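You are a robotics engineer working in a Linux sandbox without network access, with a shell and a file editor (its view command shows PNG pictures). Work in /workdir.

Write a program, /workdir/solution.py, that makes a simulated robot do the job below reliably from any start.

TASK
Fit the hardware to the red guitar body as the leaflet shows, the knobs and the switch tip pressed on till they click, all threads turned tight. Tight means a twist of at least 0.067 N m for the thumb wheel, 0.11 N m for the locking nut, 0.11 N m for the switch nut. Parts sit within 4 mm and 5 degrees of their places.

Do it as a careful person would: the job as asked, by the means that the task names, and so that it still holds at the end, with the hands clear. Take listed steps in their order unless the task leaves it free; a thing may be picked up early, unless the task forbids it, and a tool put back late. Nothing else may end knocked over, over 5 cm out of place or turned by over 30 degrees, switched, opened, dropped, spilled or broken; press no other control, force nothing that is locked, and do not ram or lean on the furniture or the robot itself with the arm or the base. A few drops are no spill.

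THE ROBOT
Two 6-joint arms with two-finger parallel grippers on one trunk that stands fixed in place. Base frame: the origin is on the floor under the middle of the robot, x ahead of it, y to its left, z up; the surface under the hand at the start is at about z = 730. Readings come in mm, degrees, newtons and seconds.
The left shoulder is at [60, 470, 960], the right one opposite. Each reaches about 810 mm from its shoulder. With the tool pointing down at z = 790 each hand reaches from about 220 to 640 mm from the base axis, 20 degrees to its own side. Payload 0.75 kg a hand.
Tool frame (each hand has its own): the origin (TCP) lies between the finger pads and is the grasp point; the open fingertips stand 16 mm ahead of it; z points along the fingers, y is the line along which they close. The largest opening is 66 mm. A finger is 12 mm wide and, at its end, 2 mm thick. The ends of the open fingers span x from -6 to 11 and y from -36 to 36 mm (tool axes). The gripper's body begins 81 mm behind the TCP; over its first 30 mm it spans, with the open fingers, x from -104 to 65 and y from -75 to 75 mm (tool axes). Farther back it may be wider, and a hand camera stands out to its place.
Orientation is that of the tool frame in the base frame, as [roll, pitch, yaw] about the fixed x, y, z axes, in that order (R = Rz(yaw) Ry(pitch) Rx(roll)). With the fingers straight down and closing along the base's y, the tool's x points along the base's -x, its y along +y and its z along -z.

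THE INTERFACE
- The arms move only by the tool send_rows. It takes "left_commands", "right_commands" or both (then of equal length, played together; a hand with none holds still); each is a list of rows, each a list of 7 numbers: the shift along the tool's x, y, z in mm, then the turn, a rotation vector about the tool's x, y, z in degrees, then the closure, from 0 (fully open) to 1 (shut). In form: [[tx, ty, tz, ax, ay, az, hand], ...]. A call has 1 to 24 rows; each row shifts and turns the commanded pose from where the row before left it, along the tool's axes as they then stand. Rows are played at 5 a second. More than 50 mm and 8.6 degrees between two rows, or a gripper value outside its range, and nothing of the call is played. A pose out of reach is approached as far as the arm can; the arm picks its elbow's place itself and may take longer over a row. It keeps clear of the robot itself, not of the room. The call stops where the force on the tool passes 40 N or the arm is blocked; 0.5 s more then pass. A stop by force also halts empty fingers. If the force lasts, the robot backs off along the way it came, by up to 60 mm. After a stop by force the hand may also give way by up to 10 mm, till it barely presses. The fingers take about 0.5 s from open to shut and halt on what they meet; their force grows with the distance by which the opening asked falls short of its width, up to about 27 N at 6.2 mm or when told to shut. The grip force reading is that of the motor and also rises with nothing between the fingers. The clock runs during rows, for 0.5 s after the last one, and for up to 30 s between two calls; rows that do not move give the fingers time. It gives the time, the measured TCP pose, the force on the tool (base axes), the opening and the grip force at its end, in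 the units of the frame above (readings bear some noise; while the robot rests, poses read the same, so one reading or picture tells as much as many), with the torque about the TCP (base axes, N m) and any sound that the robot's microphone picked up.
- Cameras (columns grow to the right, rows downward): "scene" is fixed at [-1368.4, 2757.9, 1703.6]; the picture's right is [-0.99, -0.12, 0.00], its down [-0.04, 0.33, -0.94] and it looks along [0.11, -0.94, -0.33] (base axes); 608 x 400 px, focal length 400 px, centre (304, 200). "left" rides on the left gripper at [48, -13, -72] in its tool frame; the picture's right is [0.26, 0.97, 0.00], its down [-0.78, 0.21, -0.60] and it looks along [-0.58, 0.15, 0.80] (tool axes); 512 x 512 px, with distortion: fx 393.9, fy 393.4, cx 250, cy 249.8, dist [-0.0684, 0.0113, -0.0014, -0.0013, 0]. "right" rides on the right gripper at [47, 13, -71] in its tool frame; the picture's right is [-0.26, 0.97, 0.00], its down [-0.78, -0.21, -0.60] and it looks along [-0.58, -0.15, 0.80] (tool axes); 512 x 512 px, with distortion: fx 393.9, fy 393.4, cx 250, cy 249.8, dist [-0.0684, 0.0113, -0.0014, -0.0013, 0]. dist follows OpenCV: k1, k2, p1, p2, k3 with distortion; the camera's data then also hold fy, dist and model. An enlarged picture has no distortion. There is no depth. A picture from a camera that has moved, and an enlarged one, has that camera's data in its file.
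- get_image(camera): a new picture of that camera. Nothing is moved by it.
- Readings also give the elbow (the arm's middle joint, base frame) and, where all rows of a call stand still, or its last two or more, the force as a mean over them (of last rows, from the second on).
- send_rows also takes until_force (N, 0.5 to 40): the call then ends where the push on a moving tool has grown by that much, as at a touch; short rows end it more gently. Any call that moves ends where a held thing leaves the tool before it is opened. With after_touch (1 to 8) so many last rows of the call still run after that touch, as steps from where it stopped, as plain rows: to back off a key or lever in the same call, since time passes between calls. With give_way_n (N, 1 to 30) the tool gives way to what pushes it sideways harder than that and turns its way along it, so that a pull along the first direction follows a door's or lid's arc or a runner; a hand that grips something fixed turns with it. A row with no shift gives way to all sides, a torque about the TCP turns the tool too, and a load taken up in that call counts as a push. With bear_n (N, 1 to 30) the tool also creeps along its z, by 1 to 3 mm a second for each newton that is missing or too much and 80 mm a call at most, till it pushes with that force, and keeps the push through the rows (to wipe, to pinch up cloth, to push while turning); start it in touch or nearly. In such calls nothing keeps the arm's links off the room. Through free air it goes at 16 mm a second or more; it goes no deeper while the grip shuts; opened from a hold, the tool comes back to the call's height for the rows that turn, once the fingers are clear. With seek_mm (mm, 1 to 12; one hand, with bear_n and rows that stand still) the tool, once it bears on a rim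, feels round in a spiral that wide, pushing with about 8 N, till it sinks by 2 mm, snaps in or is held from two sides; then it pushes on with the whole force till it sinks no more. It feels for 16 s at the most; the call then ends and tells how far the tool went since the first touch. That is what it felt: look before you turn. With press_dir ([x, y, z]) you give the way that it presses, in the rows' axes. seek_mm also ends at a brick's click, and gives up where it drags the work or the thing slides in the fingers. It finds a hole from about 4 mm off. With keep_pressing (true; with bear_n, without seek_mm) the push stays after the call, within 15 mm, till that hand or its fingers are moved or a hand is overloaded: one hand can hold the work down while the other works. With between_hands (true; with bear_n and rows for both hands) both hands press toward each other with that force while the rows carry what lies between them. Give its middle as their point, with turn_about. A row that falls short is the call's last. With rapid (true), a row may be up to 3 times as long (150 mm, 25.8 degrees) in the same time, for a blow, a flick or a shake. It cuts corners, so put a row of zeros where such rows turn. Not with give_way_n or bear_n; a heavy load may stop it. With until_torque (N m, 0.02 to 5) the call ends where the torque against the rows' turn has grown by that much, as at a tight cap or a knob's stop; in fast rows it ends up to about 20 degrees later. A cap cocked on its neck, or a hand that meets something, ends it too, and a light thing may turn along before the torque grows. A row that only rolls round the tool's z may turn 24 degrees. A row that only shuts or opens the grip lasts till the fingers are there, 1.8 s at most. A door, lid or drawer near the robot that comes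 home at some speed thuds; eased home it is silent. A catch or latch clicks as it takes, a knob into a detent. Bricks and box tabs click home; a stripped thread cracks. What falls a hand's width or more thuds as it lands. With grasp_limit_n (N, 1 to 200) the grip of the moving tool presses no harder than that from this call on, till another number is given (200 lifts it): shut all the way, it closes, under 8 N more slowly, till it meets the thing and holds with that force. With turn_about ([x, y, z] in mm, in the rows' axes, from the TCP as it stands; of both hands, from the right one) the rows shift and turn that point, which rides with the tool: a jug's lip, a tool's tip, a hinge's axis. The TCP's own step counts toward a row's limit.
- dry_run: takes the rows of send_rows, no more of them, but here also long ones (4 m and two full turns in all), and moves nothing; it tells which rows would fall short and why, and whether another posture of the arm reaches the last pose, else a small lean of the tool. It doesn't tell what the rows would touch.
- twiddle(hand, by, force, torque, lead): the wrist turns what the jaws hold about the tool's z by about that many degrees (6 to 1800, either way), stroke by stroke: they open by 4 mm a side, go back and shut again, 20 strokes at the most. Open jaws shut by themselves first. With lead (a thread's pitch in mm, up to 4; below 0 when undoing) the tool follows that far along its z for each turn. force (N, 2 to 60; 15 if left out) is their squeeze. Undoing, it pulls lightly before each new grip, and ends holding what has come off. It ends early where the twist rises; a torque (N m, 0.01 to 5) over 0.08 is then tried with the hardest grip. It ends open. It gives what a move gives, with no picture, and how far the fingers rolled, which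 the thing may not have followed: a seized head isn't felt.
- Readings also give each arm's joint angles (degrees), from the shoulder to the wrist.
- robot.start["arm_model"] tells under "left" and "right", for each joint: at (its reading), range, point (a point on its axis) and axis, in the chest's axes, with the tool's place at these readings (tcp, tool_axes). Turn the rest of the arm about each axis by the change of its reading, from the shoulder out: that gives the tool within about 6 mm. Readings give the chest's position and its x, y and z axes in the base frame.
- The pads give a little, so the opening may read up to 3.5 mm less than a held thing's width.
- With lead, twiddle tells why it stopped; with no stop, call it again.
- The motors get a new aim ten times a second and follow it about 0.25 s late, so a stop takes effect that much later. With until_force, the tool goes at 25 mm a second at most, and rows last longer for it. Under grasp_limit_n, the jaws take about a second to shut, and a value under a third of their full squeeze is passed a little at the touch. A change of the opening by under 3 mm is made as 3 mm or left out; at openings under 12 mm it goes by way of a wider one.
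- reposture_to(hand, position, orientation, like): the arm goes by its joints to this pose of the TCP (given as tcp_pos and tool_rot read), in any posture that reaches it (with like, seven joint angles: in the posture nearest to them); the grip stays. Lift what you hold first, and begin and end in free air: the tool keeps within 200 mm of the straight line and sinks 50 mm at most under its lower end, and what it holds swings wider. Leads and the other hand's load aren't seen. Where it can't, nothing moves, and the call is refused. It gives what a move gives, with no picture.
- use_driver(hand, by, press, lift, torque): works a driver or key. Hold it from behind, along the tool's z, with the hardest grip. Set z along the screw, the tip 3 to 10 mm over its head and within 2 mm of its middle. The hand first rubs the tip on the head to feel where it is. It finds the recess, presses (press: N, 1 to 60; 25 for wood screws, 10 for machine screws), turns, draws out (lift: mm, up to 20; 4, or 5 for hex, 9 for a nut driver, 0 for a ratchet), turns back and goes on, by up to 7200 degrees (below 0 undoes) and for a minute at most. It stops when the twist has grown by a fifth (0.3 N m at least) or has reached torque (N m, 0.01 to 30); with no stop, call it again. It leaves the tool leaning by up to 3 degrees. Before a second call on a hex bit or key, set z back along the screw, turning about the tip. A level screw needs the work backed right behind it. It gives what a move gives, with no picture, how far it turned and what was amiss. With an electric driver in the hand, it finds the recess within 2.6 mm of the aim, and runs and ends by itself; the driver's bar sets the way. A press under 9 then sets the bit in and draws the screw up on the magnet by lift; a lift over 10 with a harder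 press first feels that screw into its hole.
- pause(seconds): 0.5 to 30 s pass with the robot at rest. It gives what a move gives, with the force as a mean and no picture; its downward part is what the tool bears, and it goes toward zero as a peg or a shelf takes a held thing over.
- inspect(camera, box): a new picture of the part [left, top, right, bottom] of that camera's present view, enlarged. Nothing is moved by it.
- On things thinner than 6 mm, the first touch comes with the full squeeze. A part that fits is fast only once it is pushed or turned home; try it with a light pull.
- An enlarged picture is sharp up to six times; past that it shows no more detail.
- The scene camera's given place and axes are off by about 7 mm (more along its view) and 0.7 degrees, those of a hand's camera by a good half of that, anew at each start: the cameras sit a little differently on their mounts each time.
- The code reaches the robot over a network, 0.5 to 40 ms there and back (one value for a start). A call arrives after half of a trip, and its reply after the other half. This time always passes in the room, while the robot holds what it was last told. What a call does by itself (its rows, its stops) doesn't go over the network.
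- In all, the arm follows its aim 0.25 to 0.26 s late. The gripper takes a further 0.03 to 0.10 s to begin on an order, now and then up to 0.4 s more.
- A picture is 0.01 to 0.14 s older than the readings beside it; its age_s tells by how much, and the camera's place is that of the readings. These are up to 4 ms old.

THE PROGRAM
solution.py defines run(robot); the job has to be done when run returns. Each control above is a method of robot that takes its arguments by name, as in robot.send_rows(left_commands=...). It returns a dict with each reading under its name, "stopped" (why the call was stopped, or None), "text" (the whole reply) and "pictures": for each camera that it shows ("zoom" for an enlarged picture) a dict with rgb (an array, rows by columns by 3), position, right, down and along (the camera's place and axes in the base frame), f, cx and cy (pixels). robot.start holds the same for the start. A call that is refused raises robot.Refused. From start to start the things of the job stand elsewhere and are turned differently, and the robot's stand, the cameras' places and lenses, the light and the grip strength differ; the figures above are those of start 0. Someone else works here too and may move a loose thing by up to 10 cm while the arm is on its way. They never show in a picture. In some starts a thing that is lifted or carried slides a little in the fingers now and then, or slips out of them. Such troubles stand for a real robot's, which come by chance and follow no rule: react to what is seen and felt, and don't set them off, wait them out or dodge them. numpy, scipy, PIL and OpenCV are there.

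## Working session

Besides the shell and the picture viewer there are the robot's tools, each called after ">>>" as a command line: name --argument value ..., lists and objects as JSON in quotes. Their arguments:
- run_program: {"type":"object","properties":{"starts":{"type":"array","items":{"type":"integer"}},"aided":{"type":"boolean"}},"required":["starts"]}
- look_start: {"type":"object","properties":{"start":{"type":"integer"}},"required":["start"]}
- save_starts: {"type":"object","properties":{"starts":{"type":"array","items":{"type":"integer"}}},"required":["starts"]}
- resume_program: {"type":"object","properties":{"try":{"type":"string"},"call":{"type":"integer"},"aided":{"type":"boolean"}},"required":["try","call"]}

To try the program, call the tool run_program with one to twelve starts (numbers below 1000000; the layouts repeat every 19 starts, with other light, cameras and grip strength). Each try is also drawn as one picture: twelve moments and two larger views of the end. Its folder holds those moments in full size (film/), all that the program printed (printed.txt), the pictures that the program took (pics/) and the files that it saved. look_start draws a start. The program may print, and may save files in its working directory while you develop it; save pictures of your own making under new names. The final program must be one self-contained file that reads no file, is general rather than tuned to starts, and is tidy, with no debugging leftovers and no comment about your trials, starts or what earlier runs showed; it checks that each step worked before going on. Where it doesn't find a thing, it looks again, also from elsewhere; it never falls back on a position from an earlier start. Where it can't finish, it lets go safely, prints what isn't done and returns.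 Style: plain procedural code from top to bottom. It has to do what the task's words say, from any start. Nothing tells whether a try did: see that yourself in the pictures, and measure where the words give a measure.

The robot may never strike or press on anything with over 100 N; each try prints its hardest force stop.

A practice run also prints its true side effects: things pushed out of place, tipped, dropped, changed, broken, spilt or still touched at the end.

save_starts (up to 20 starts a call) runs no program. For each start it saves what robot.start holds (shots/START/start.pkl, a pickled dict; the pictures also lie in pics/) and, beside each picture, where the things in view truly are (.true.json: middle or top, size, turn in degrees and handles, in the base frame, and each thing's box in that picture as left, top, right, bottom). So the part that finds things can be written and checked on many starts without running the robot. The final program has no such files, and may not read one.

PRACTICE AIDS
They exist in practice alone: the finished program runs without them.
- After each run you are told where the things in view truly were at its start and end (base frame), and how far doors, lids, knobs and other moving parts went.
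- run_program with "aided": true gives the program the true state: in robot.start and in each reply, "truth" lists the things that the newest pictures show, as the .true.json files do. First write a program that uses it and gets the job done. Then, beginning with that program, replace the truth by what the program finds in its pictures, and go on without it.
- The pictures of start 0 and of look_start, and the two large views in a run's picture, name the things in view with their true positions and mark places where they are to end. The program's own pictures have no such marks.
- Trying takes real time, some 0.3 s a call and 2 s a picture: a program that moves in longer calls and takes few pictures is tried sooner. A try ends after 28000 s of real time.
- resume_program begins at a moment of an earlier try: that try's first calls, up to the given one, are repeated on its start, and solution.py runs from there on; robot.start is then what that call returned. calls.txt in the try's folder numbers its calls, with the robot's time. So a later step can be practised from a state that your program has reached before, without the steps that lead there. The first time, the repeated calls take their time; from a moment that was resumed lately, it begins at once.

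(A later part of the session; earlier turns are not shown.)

View /workdir/pics/s149.png

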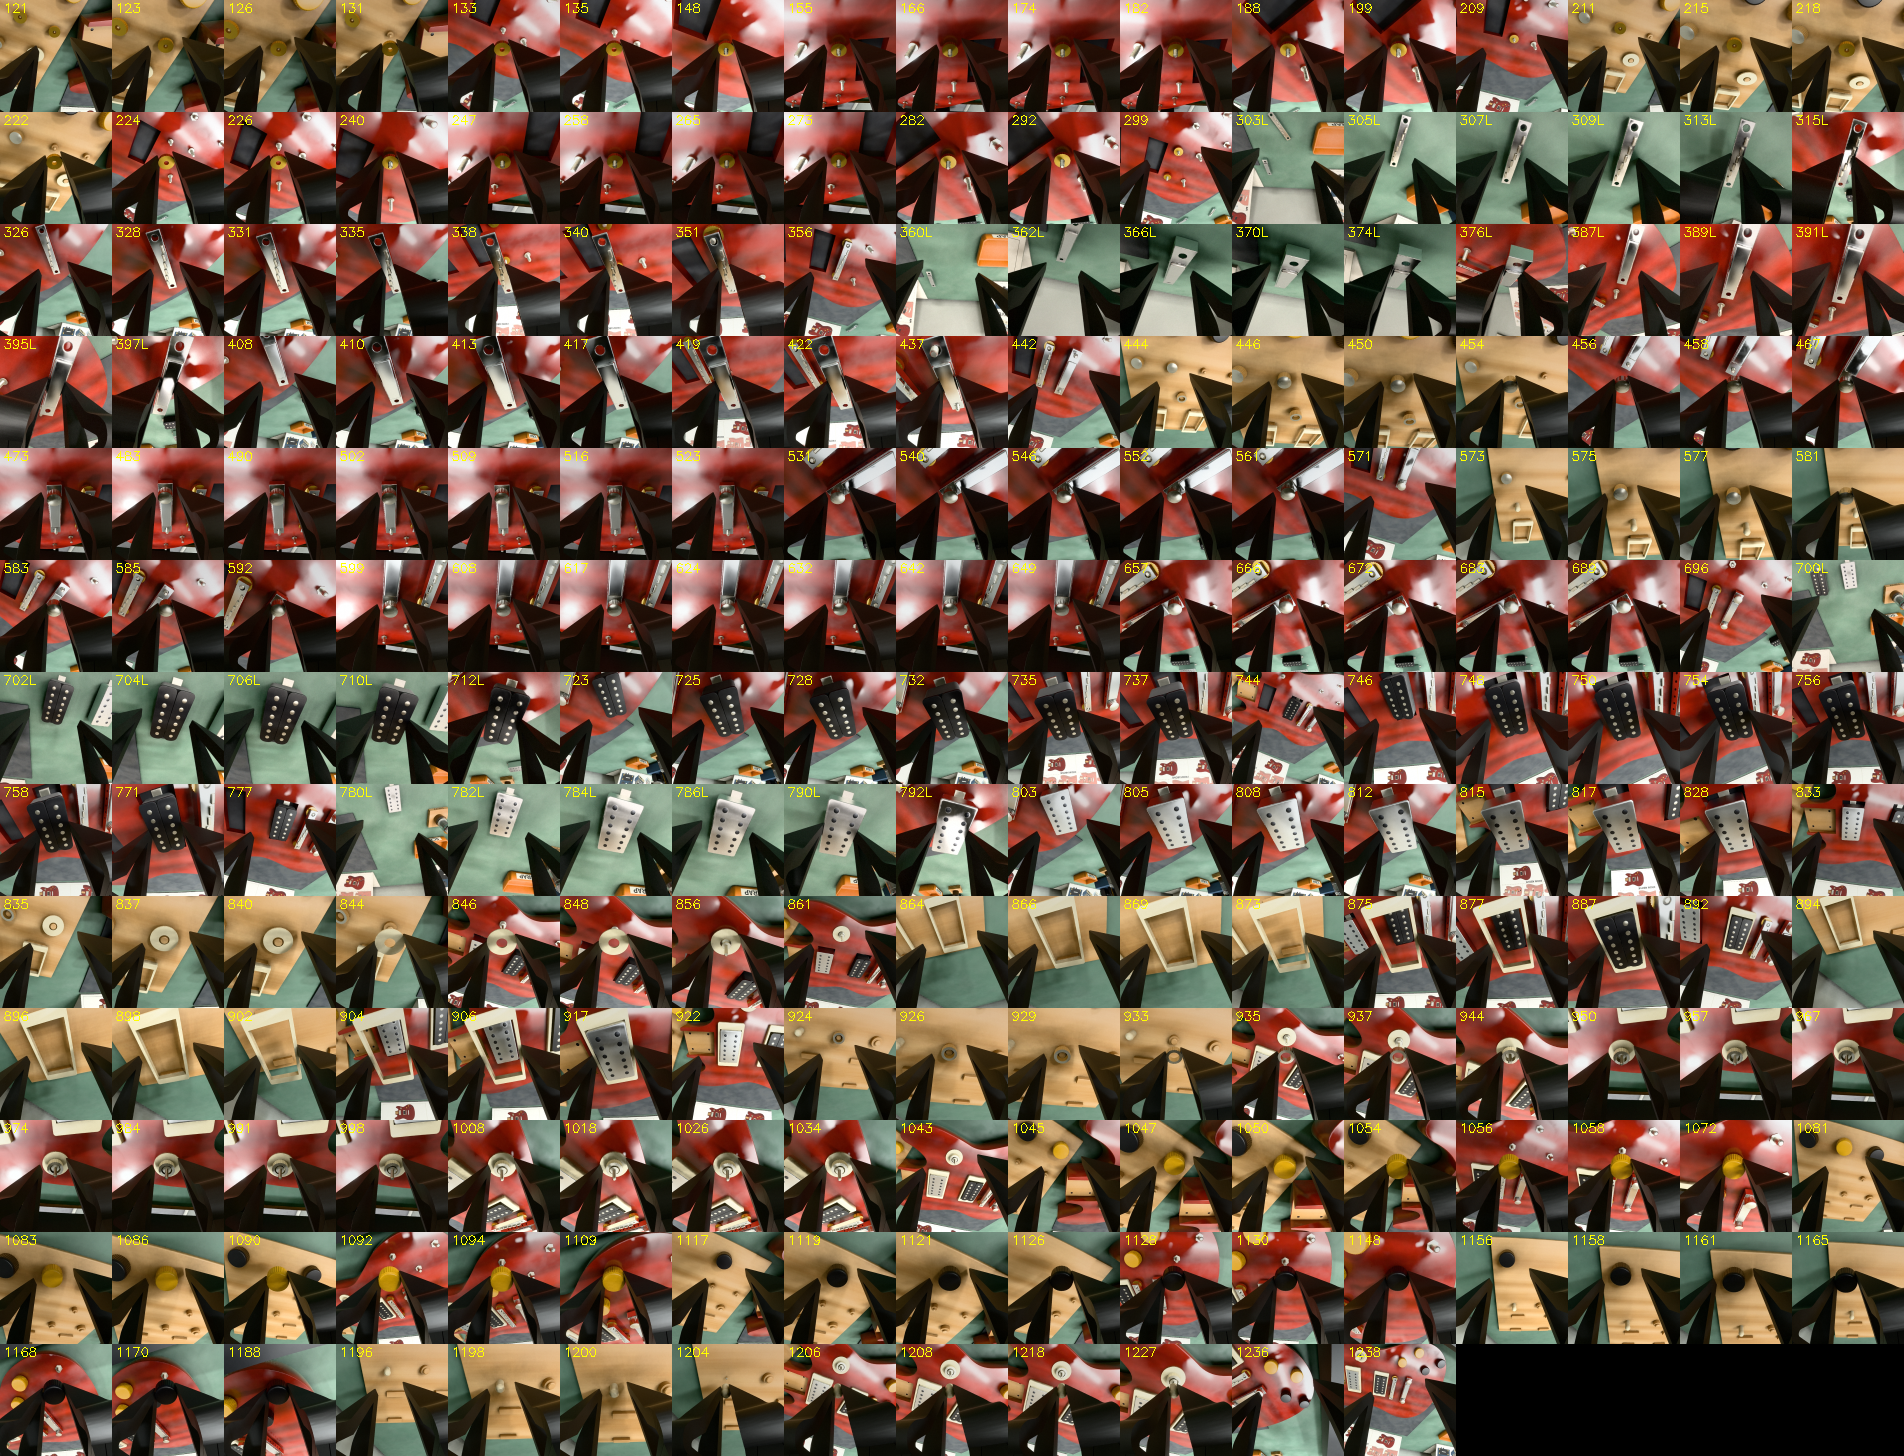

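View /workdir/pics/s146.png

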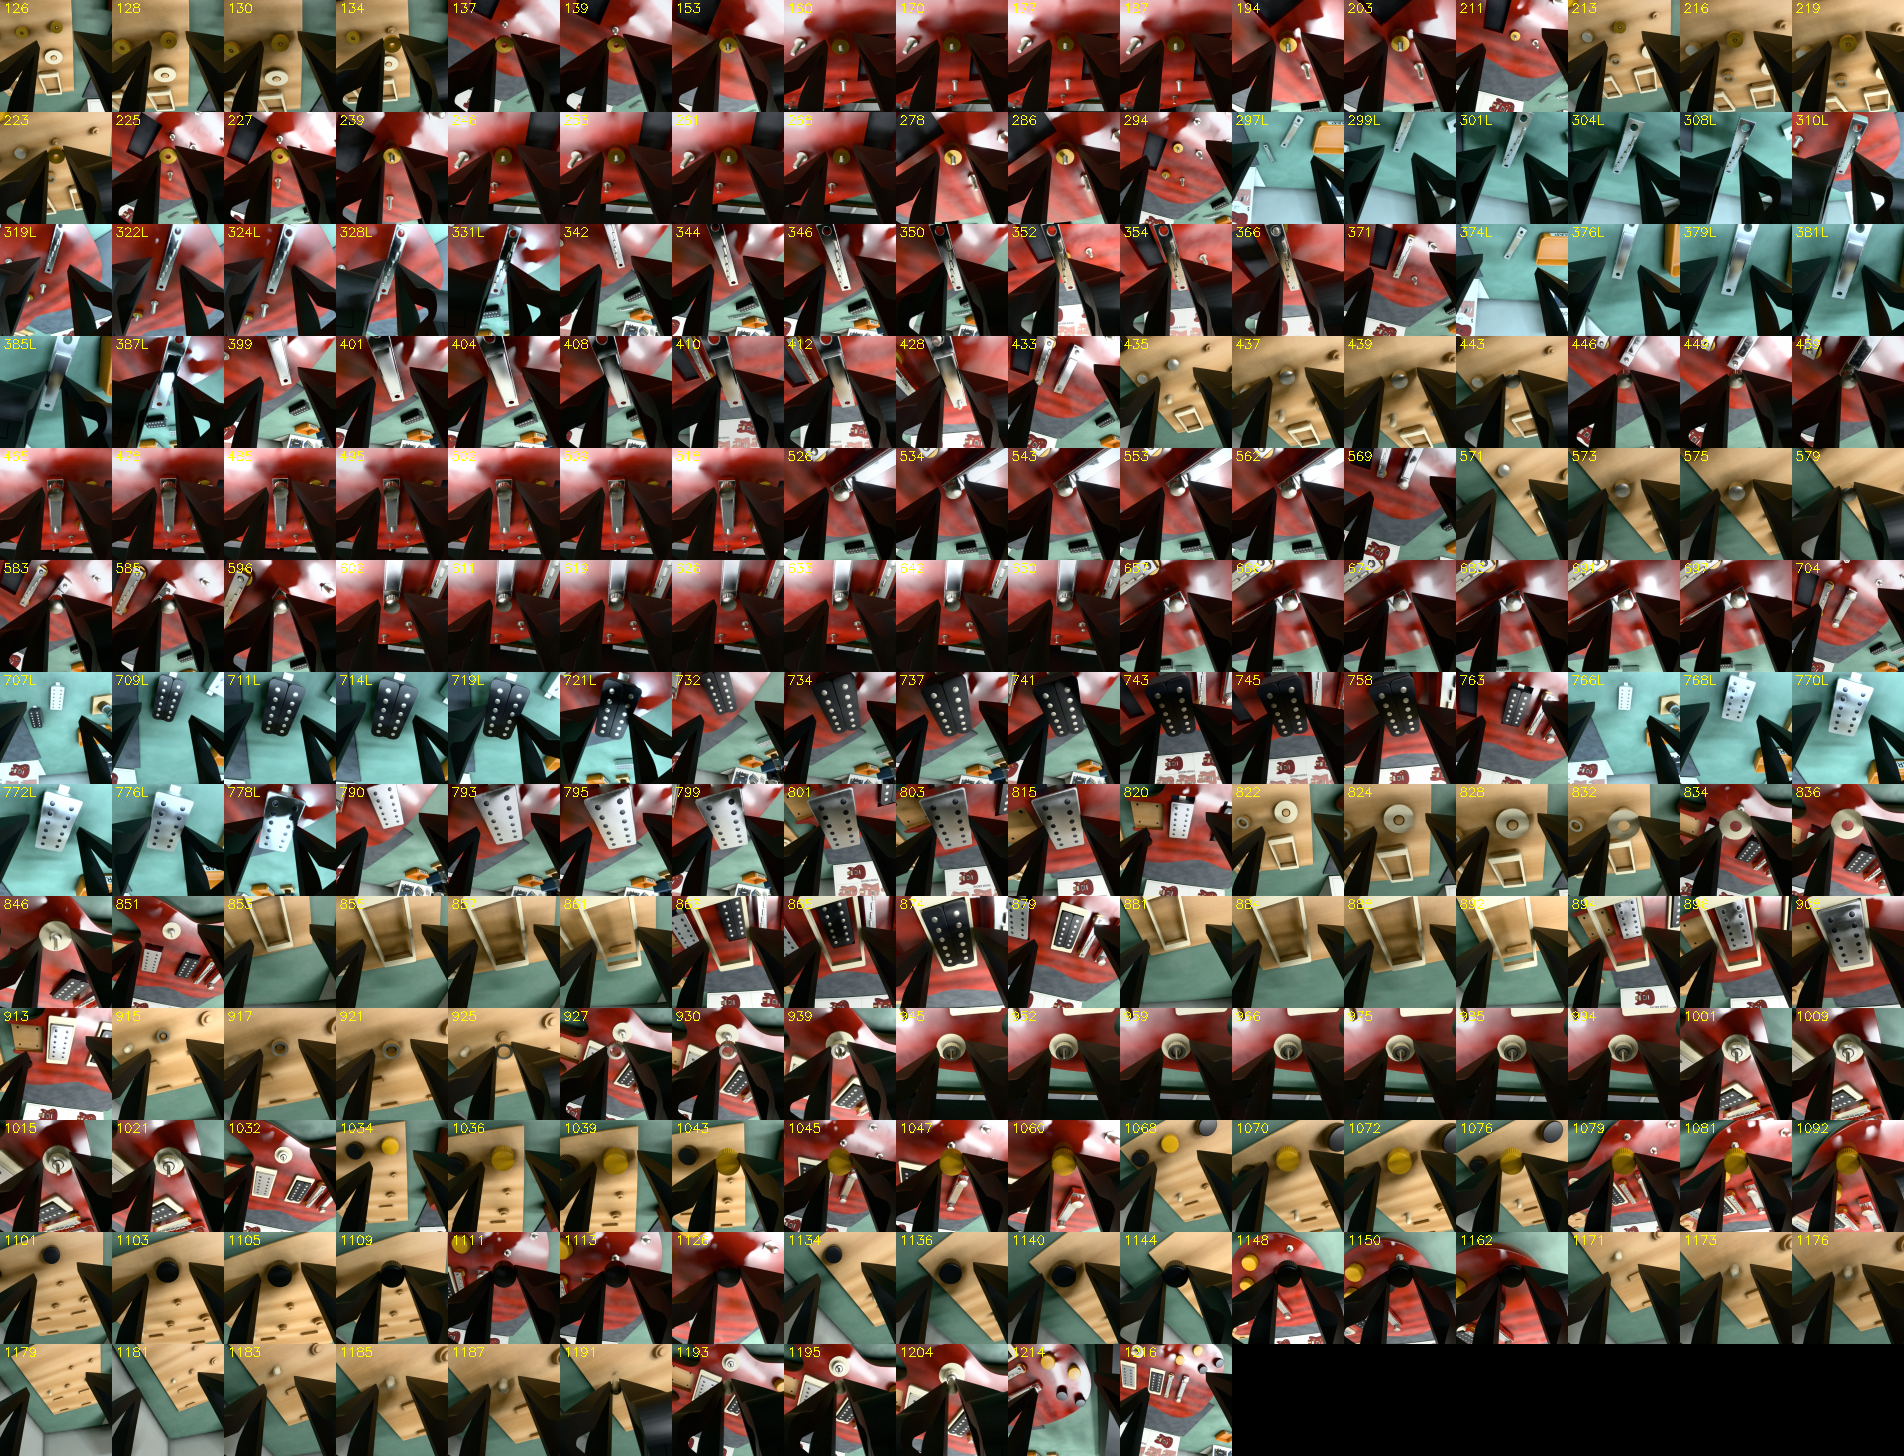

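View /workdir/pics/s145.png

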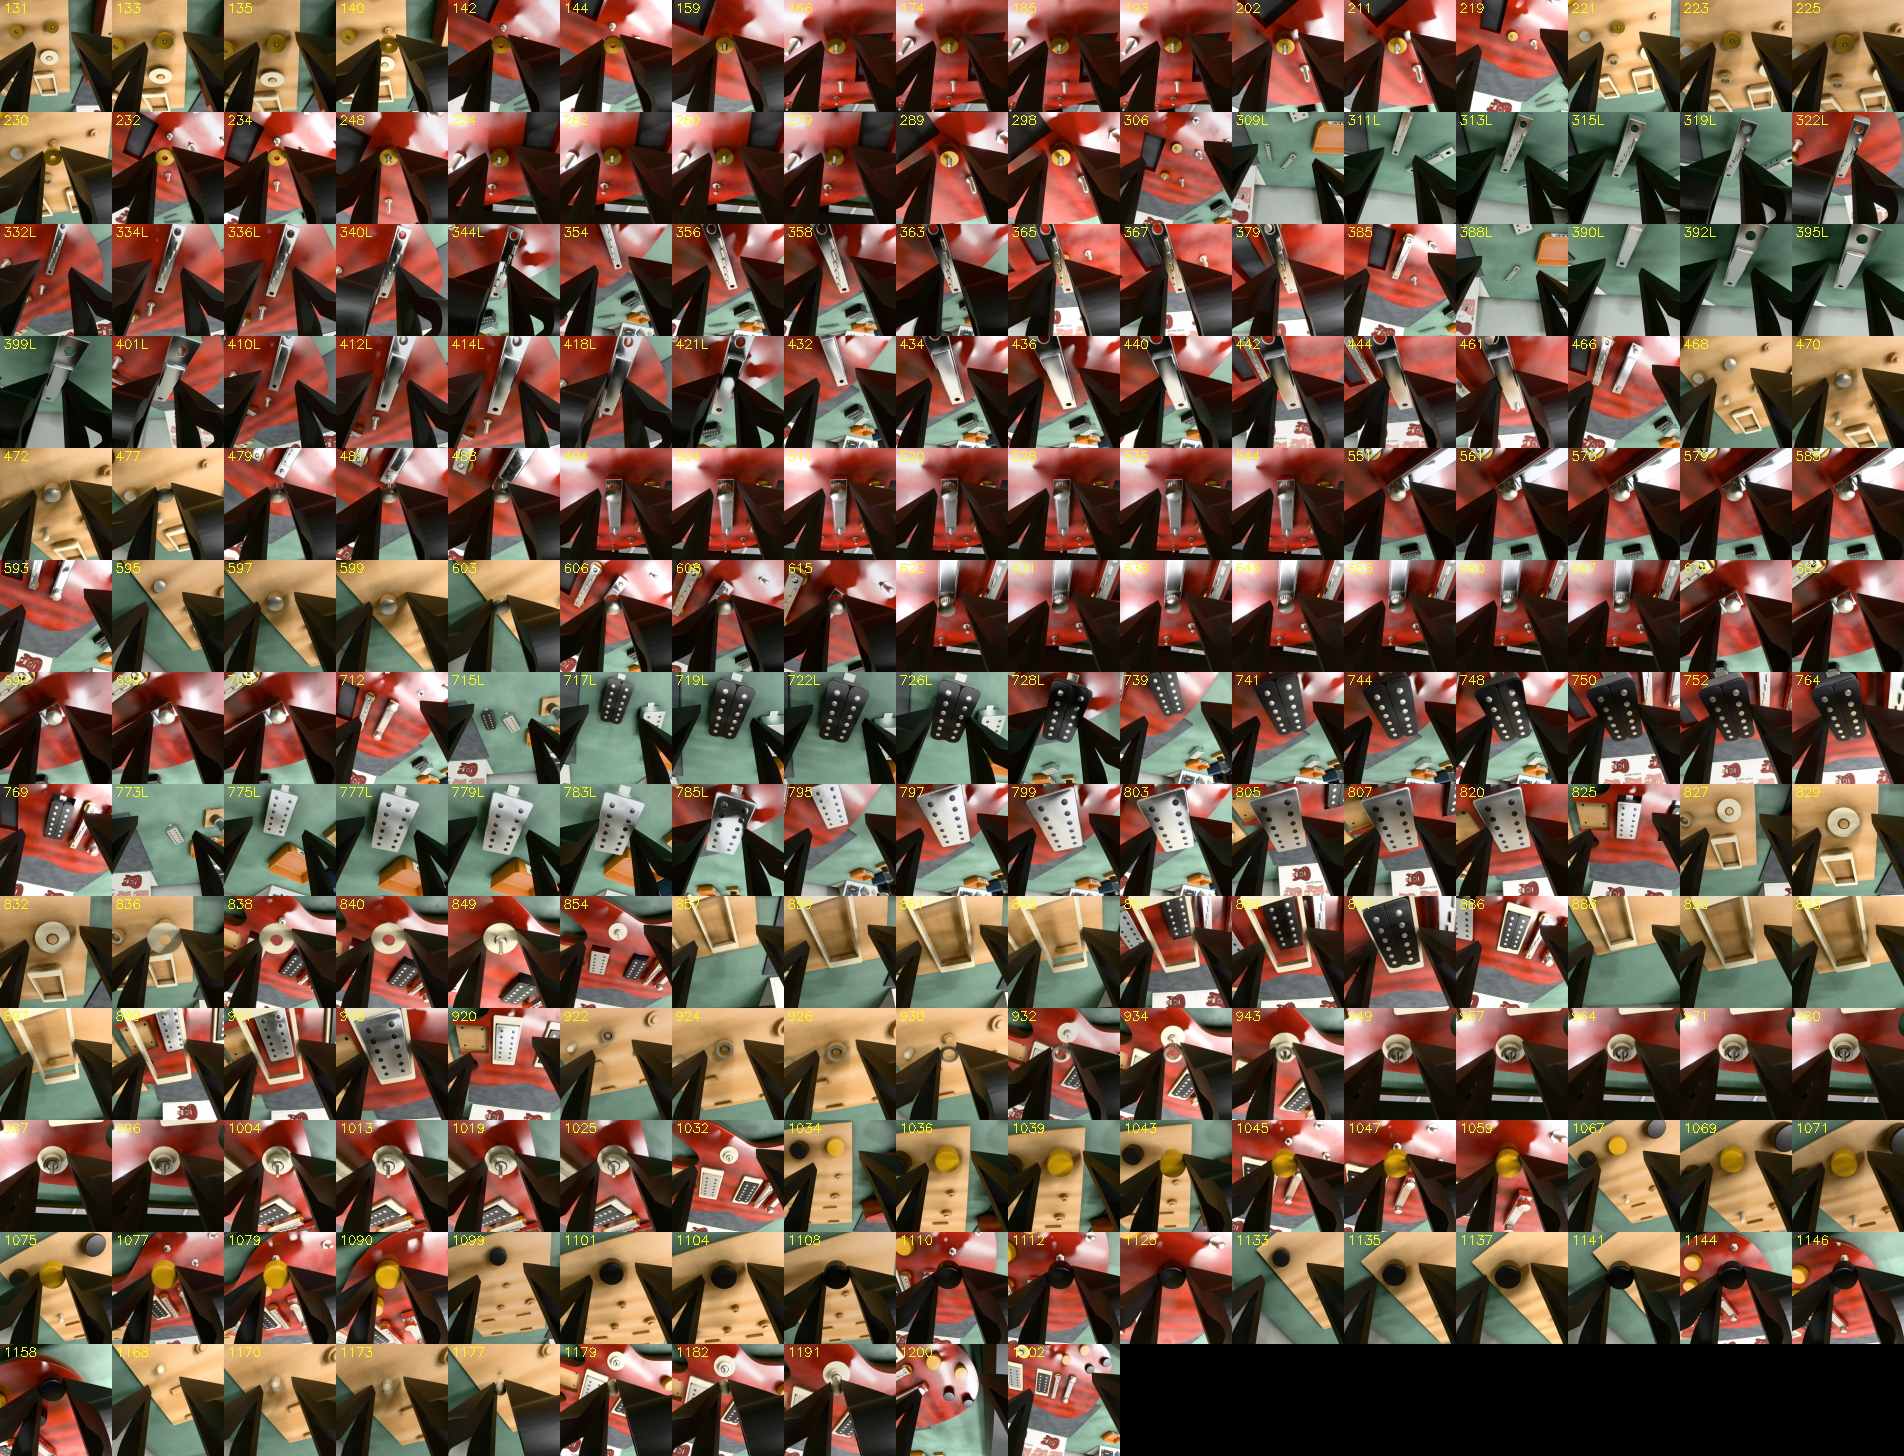

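View /workdir/pics/s152.png

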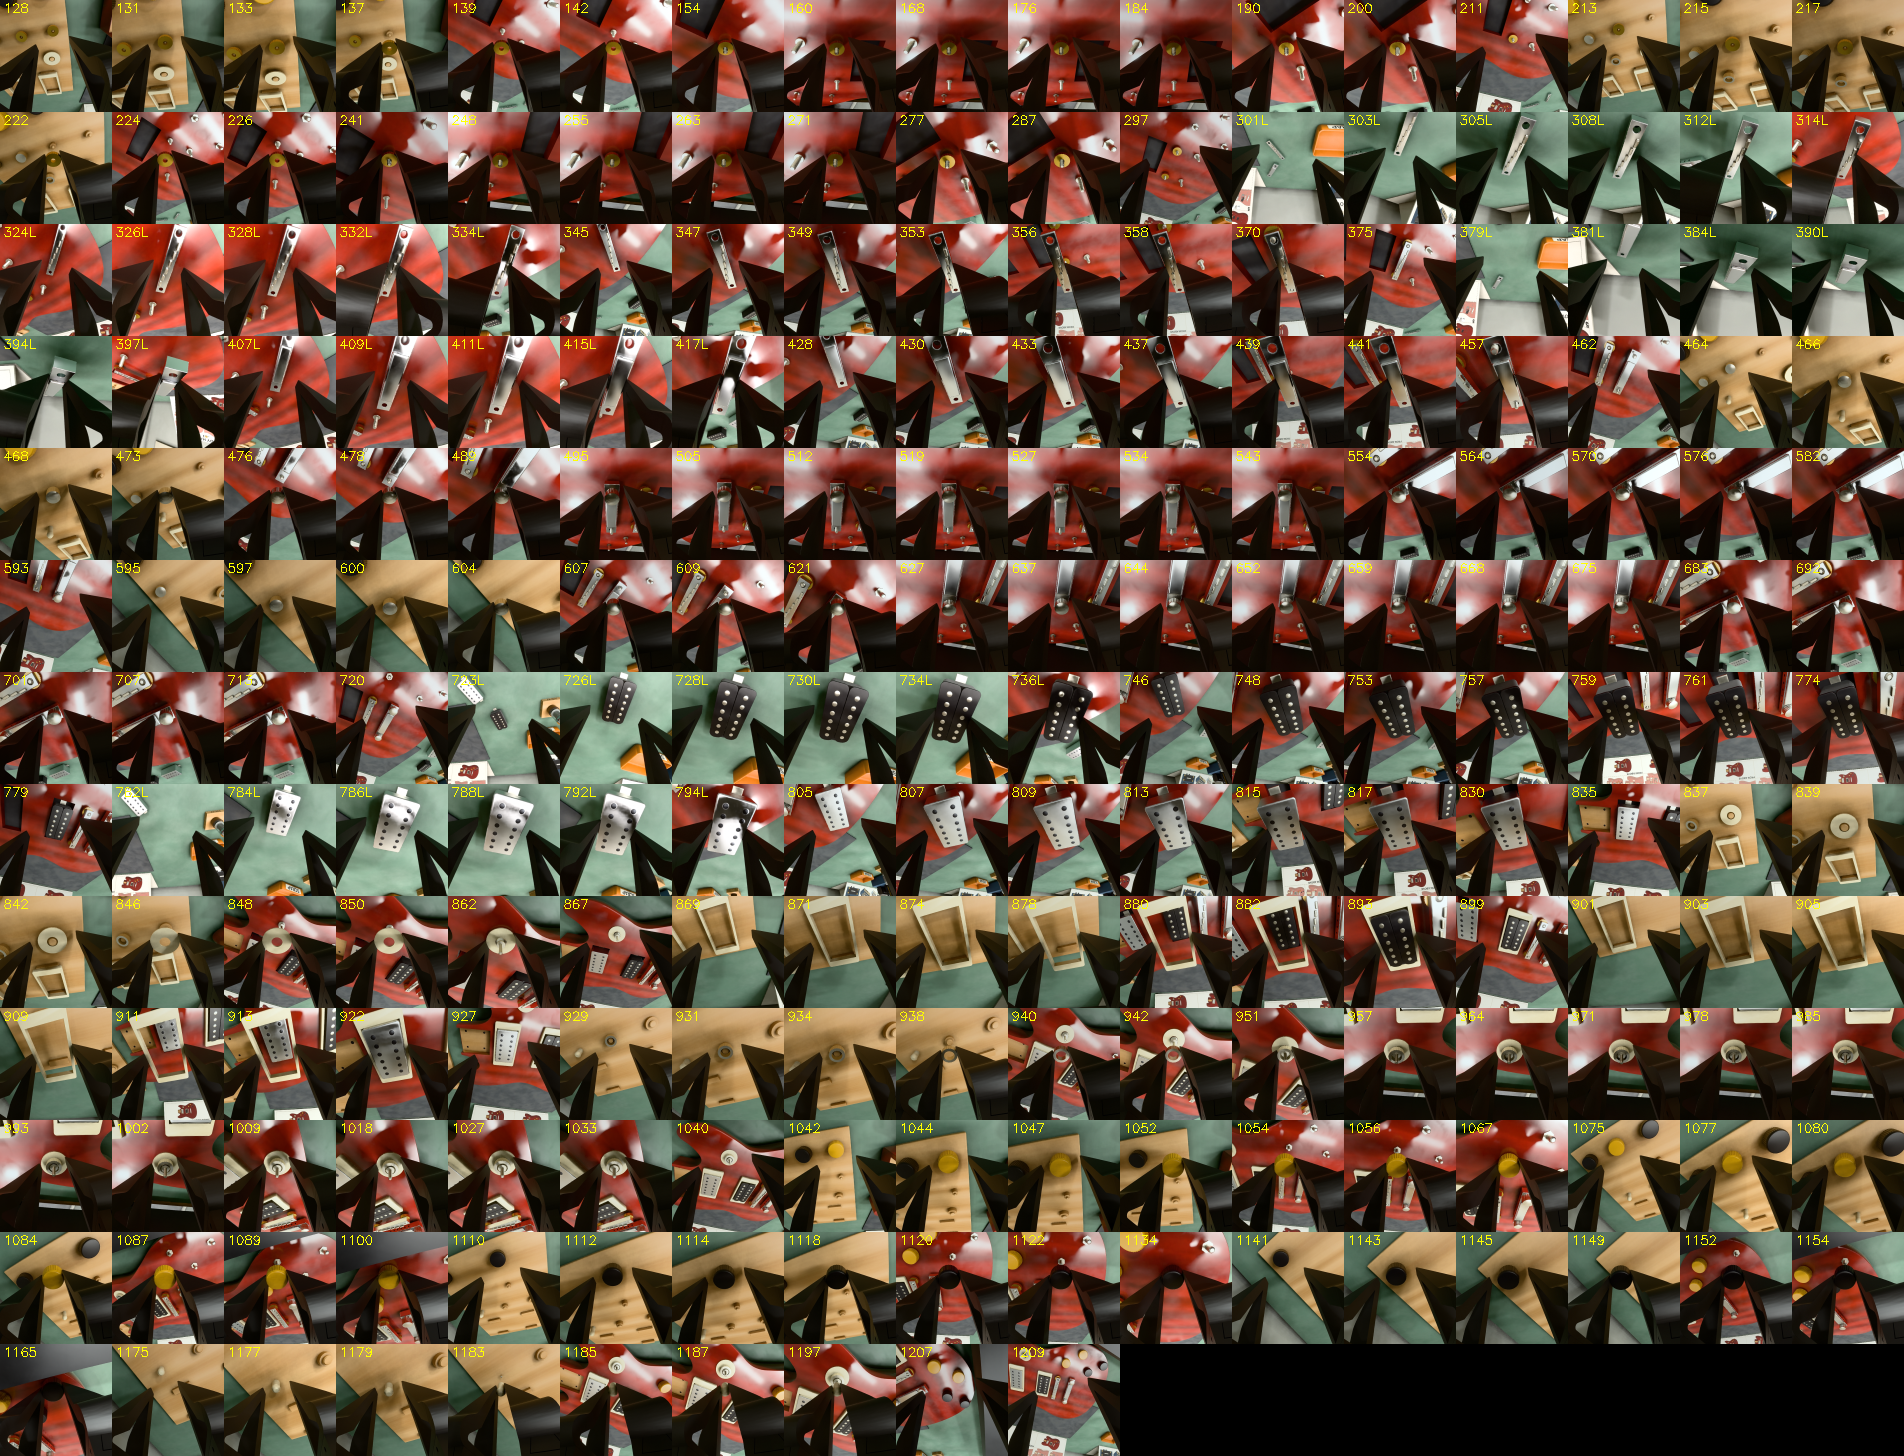

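View /workdir/pics/s150.png

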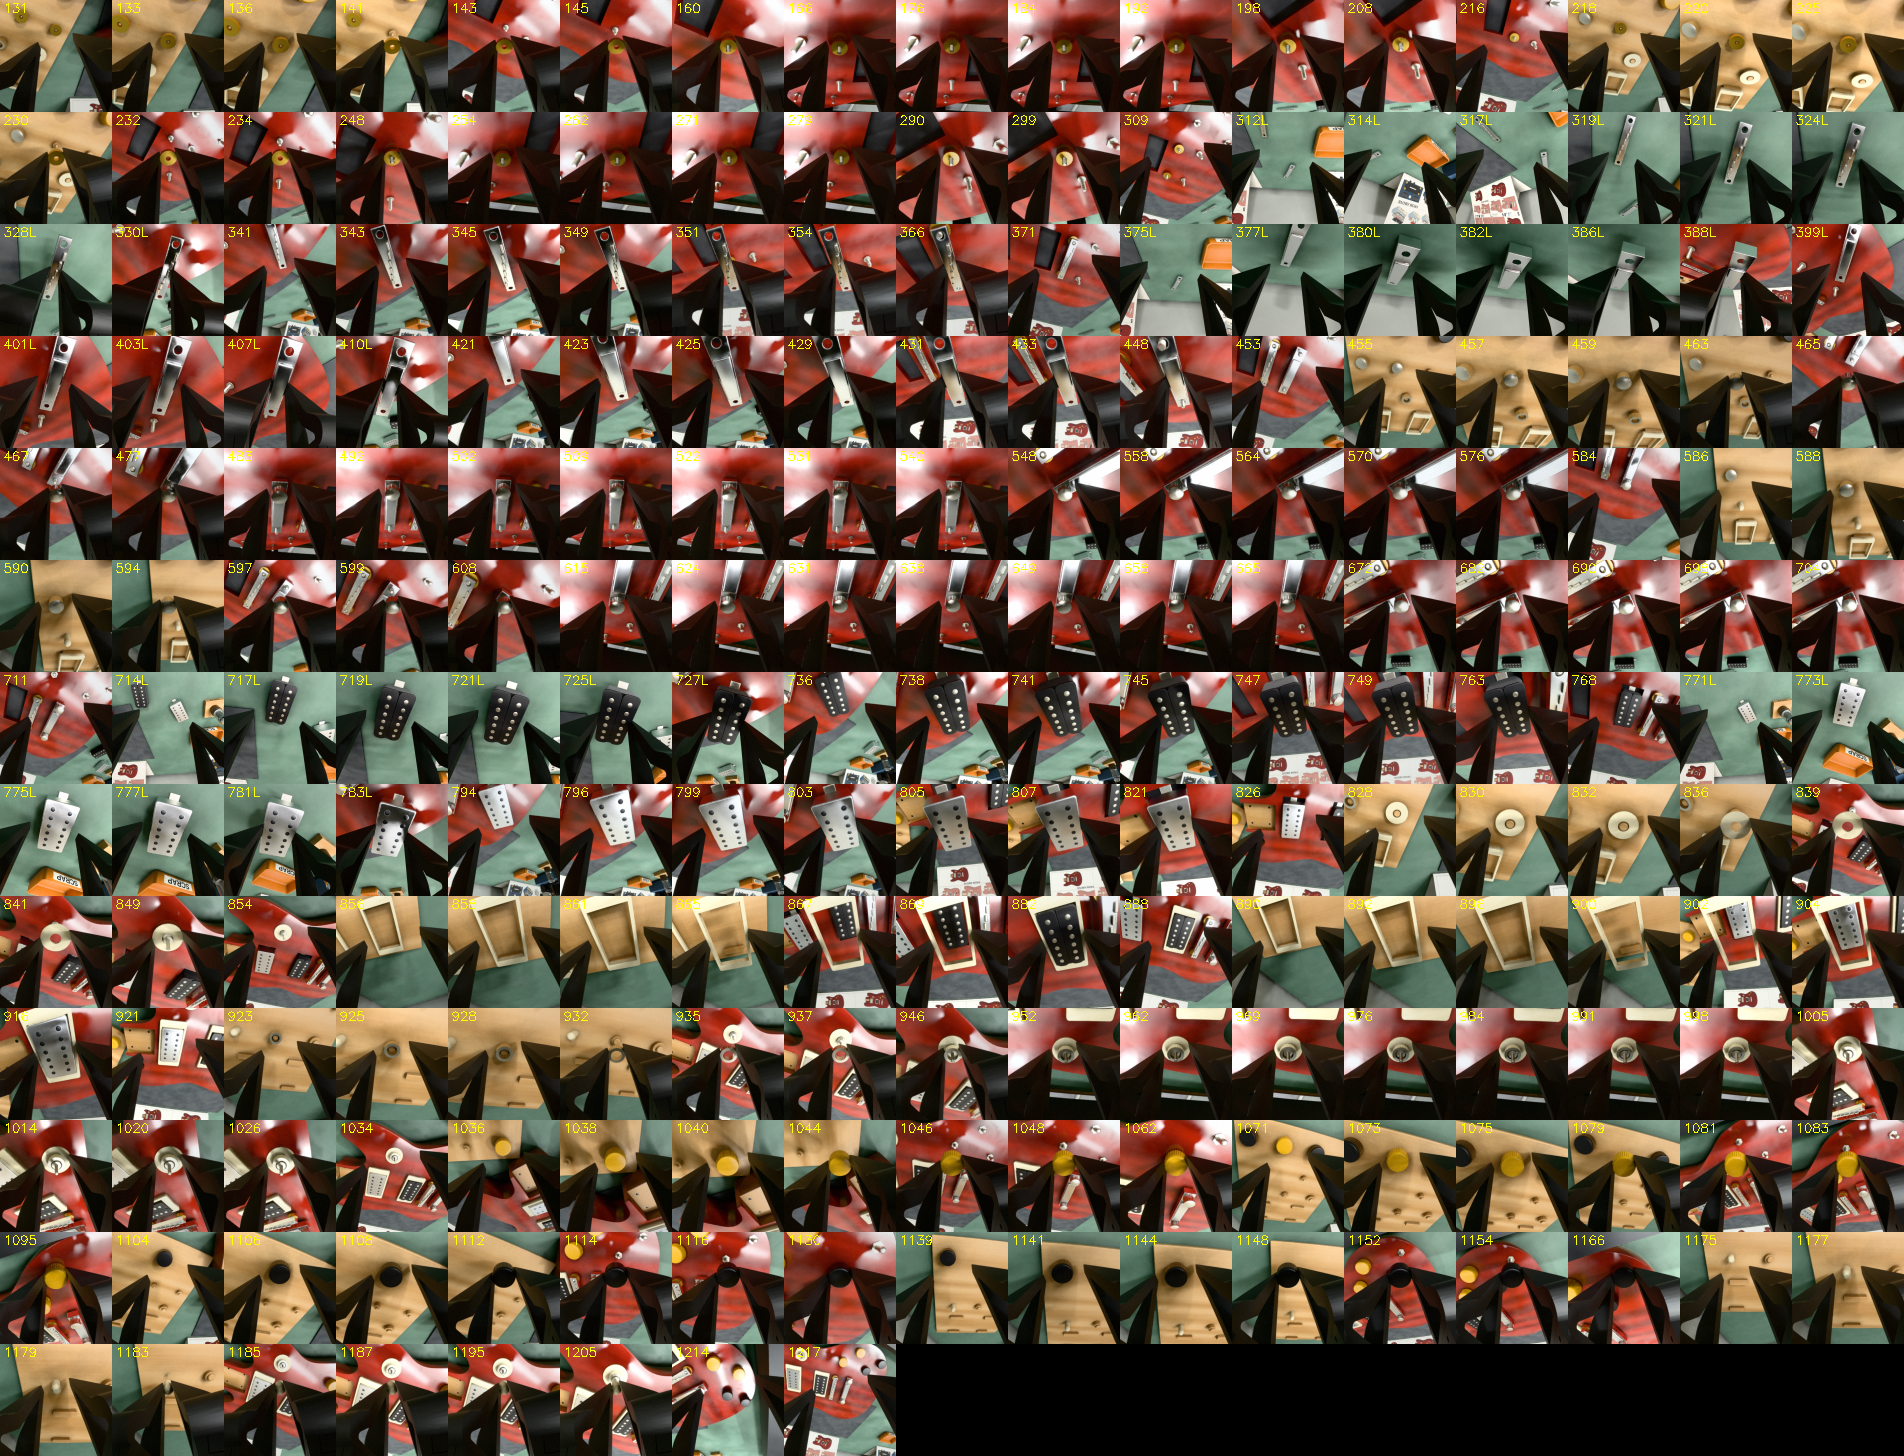

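View /workdir/pics/s144.png

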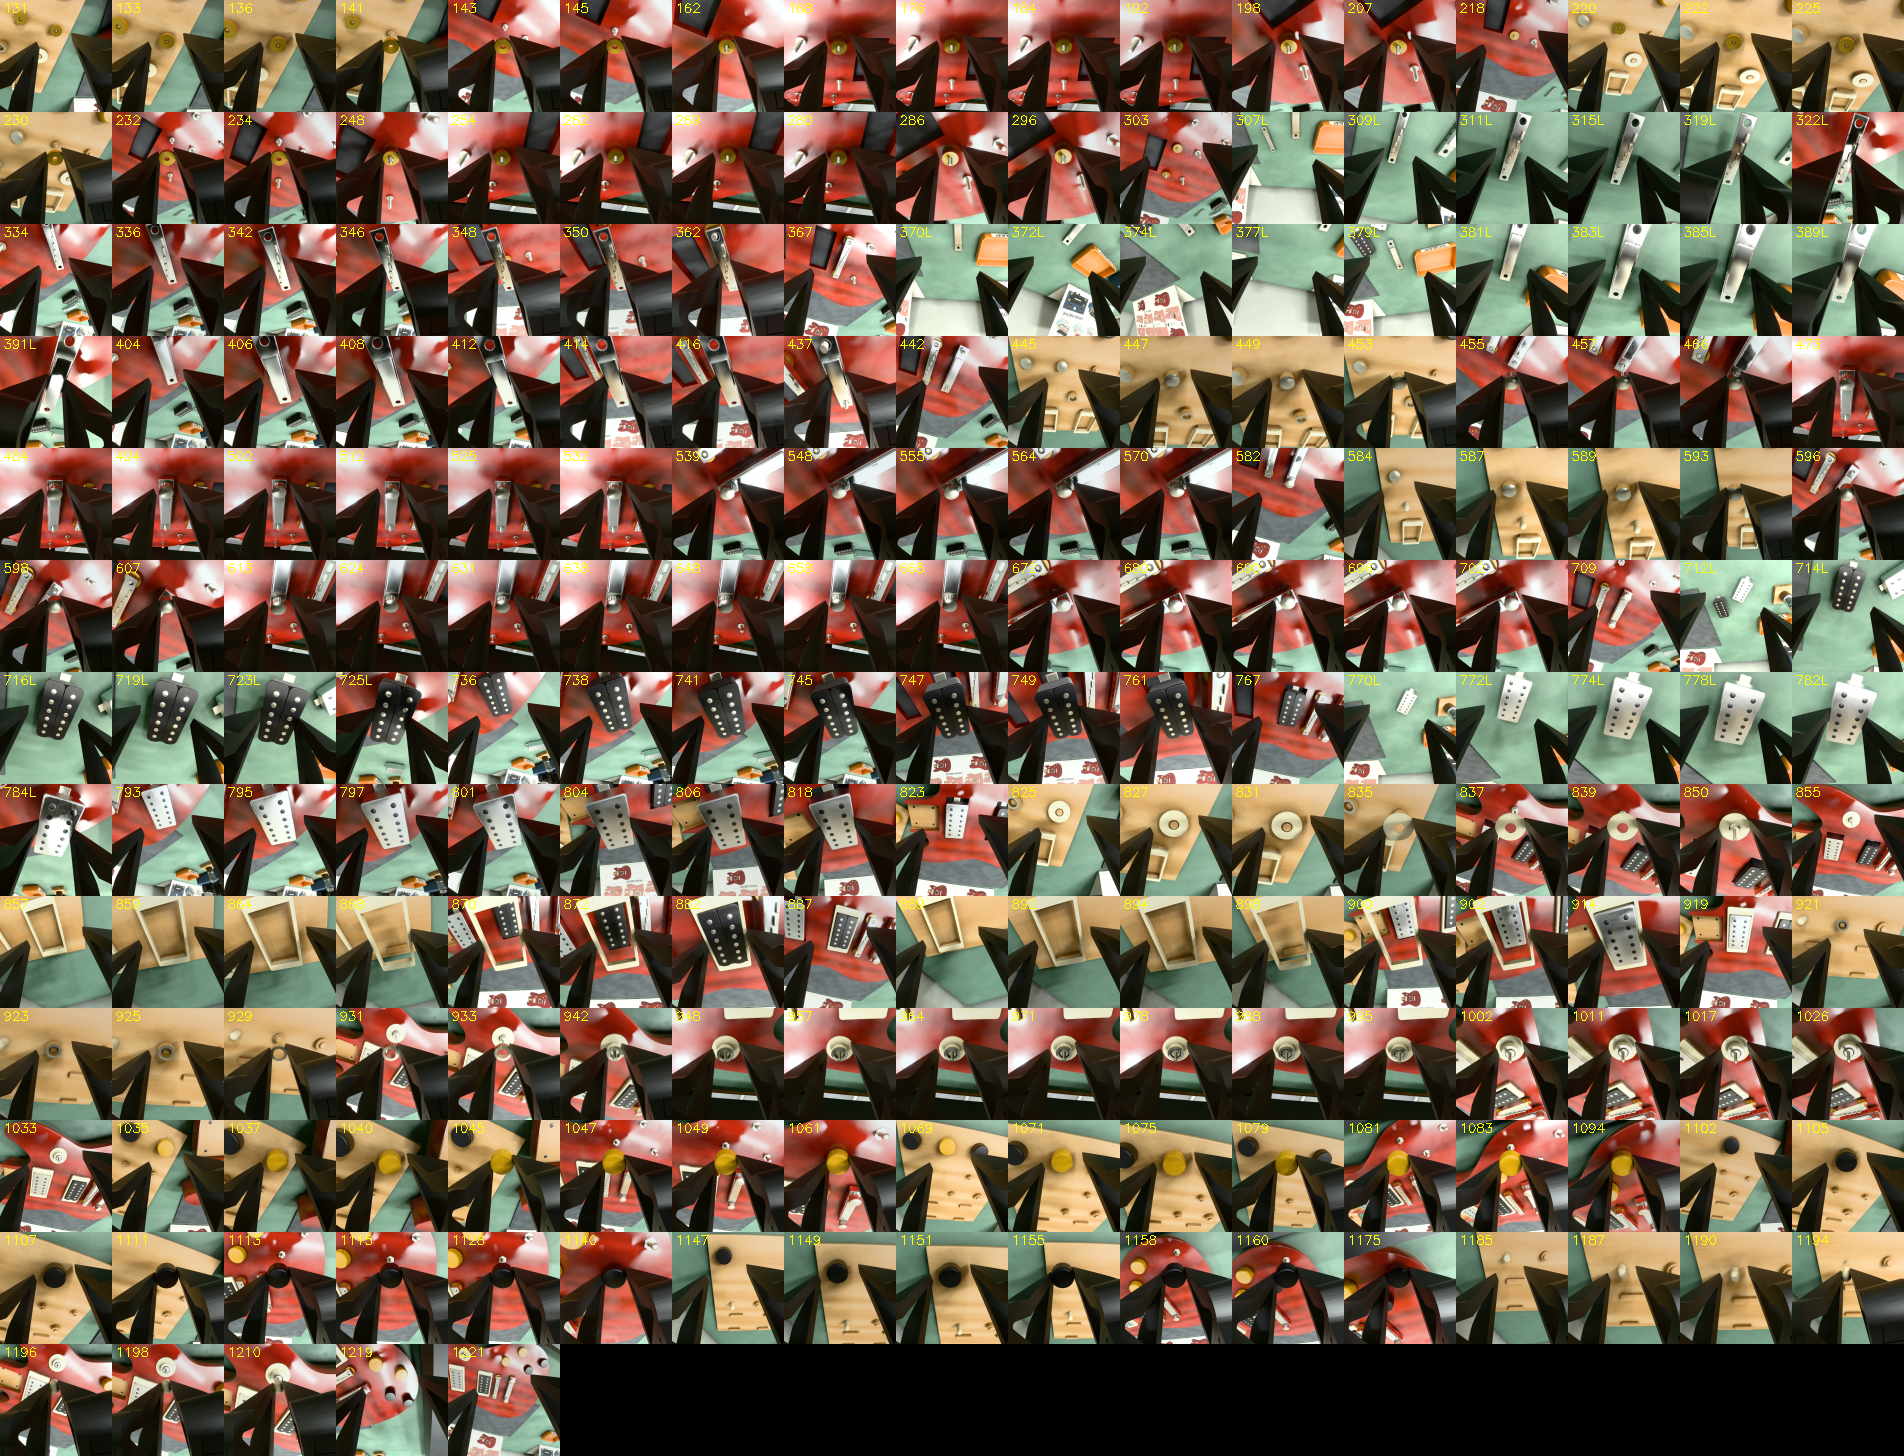

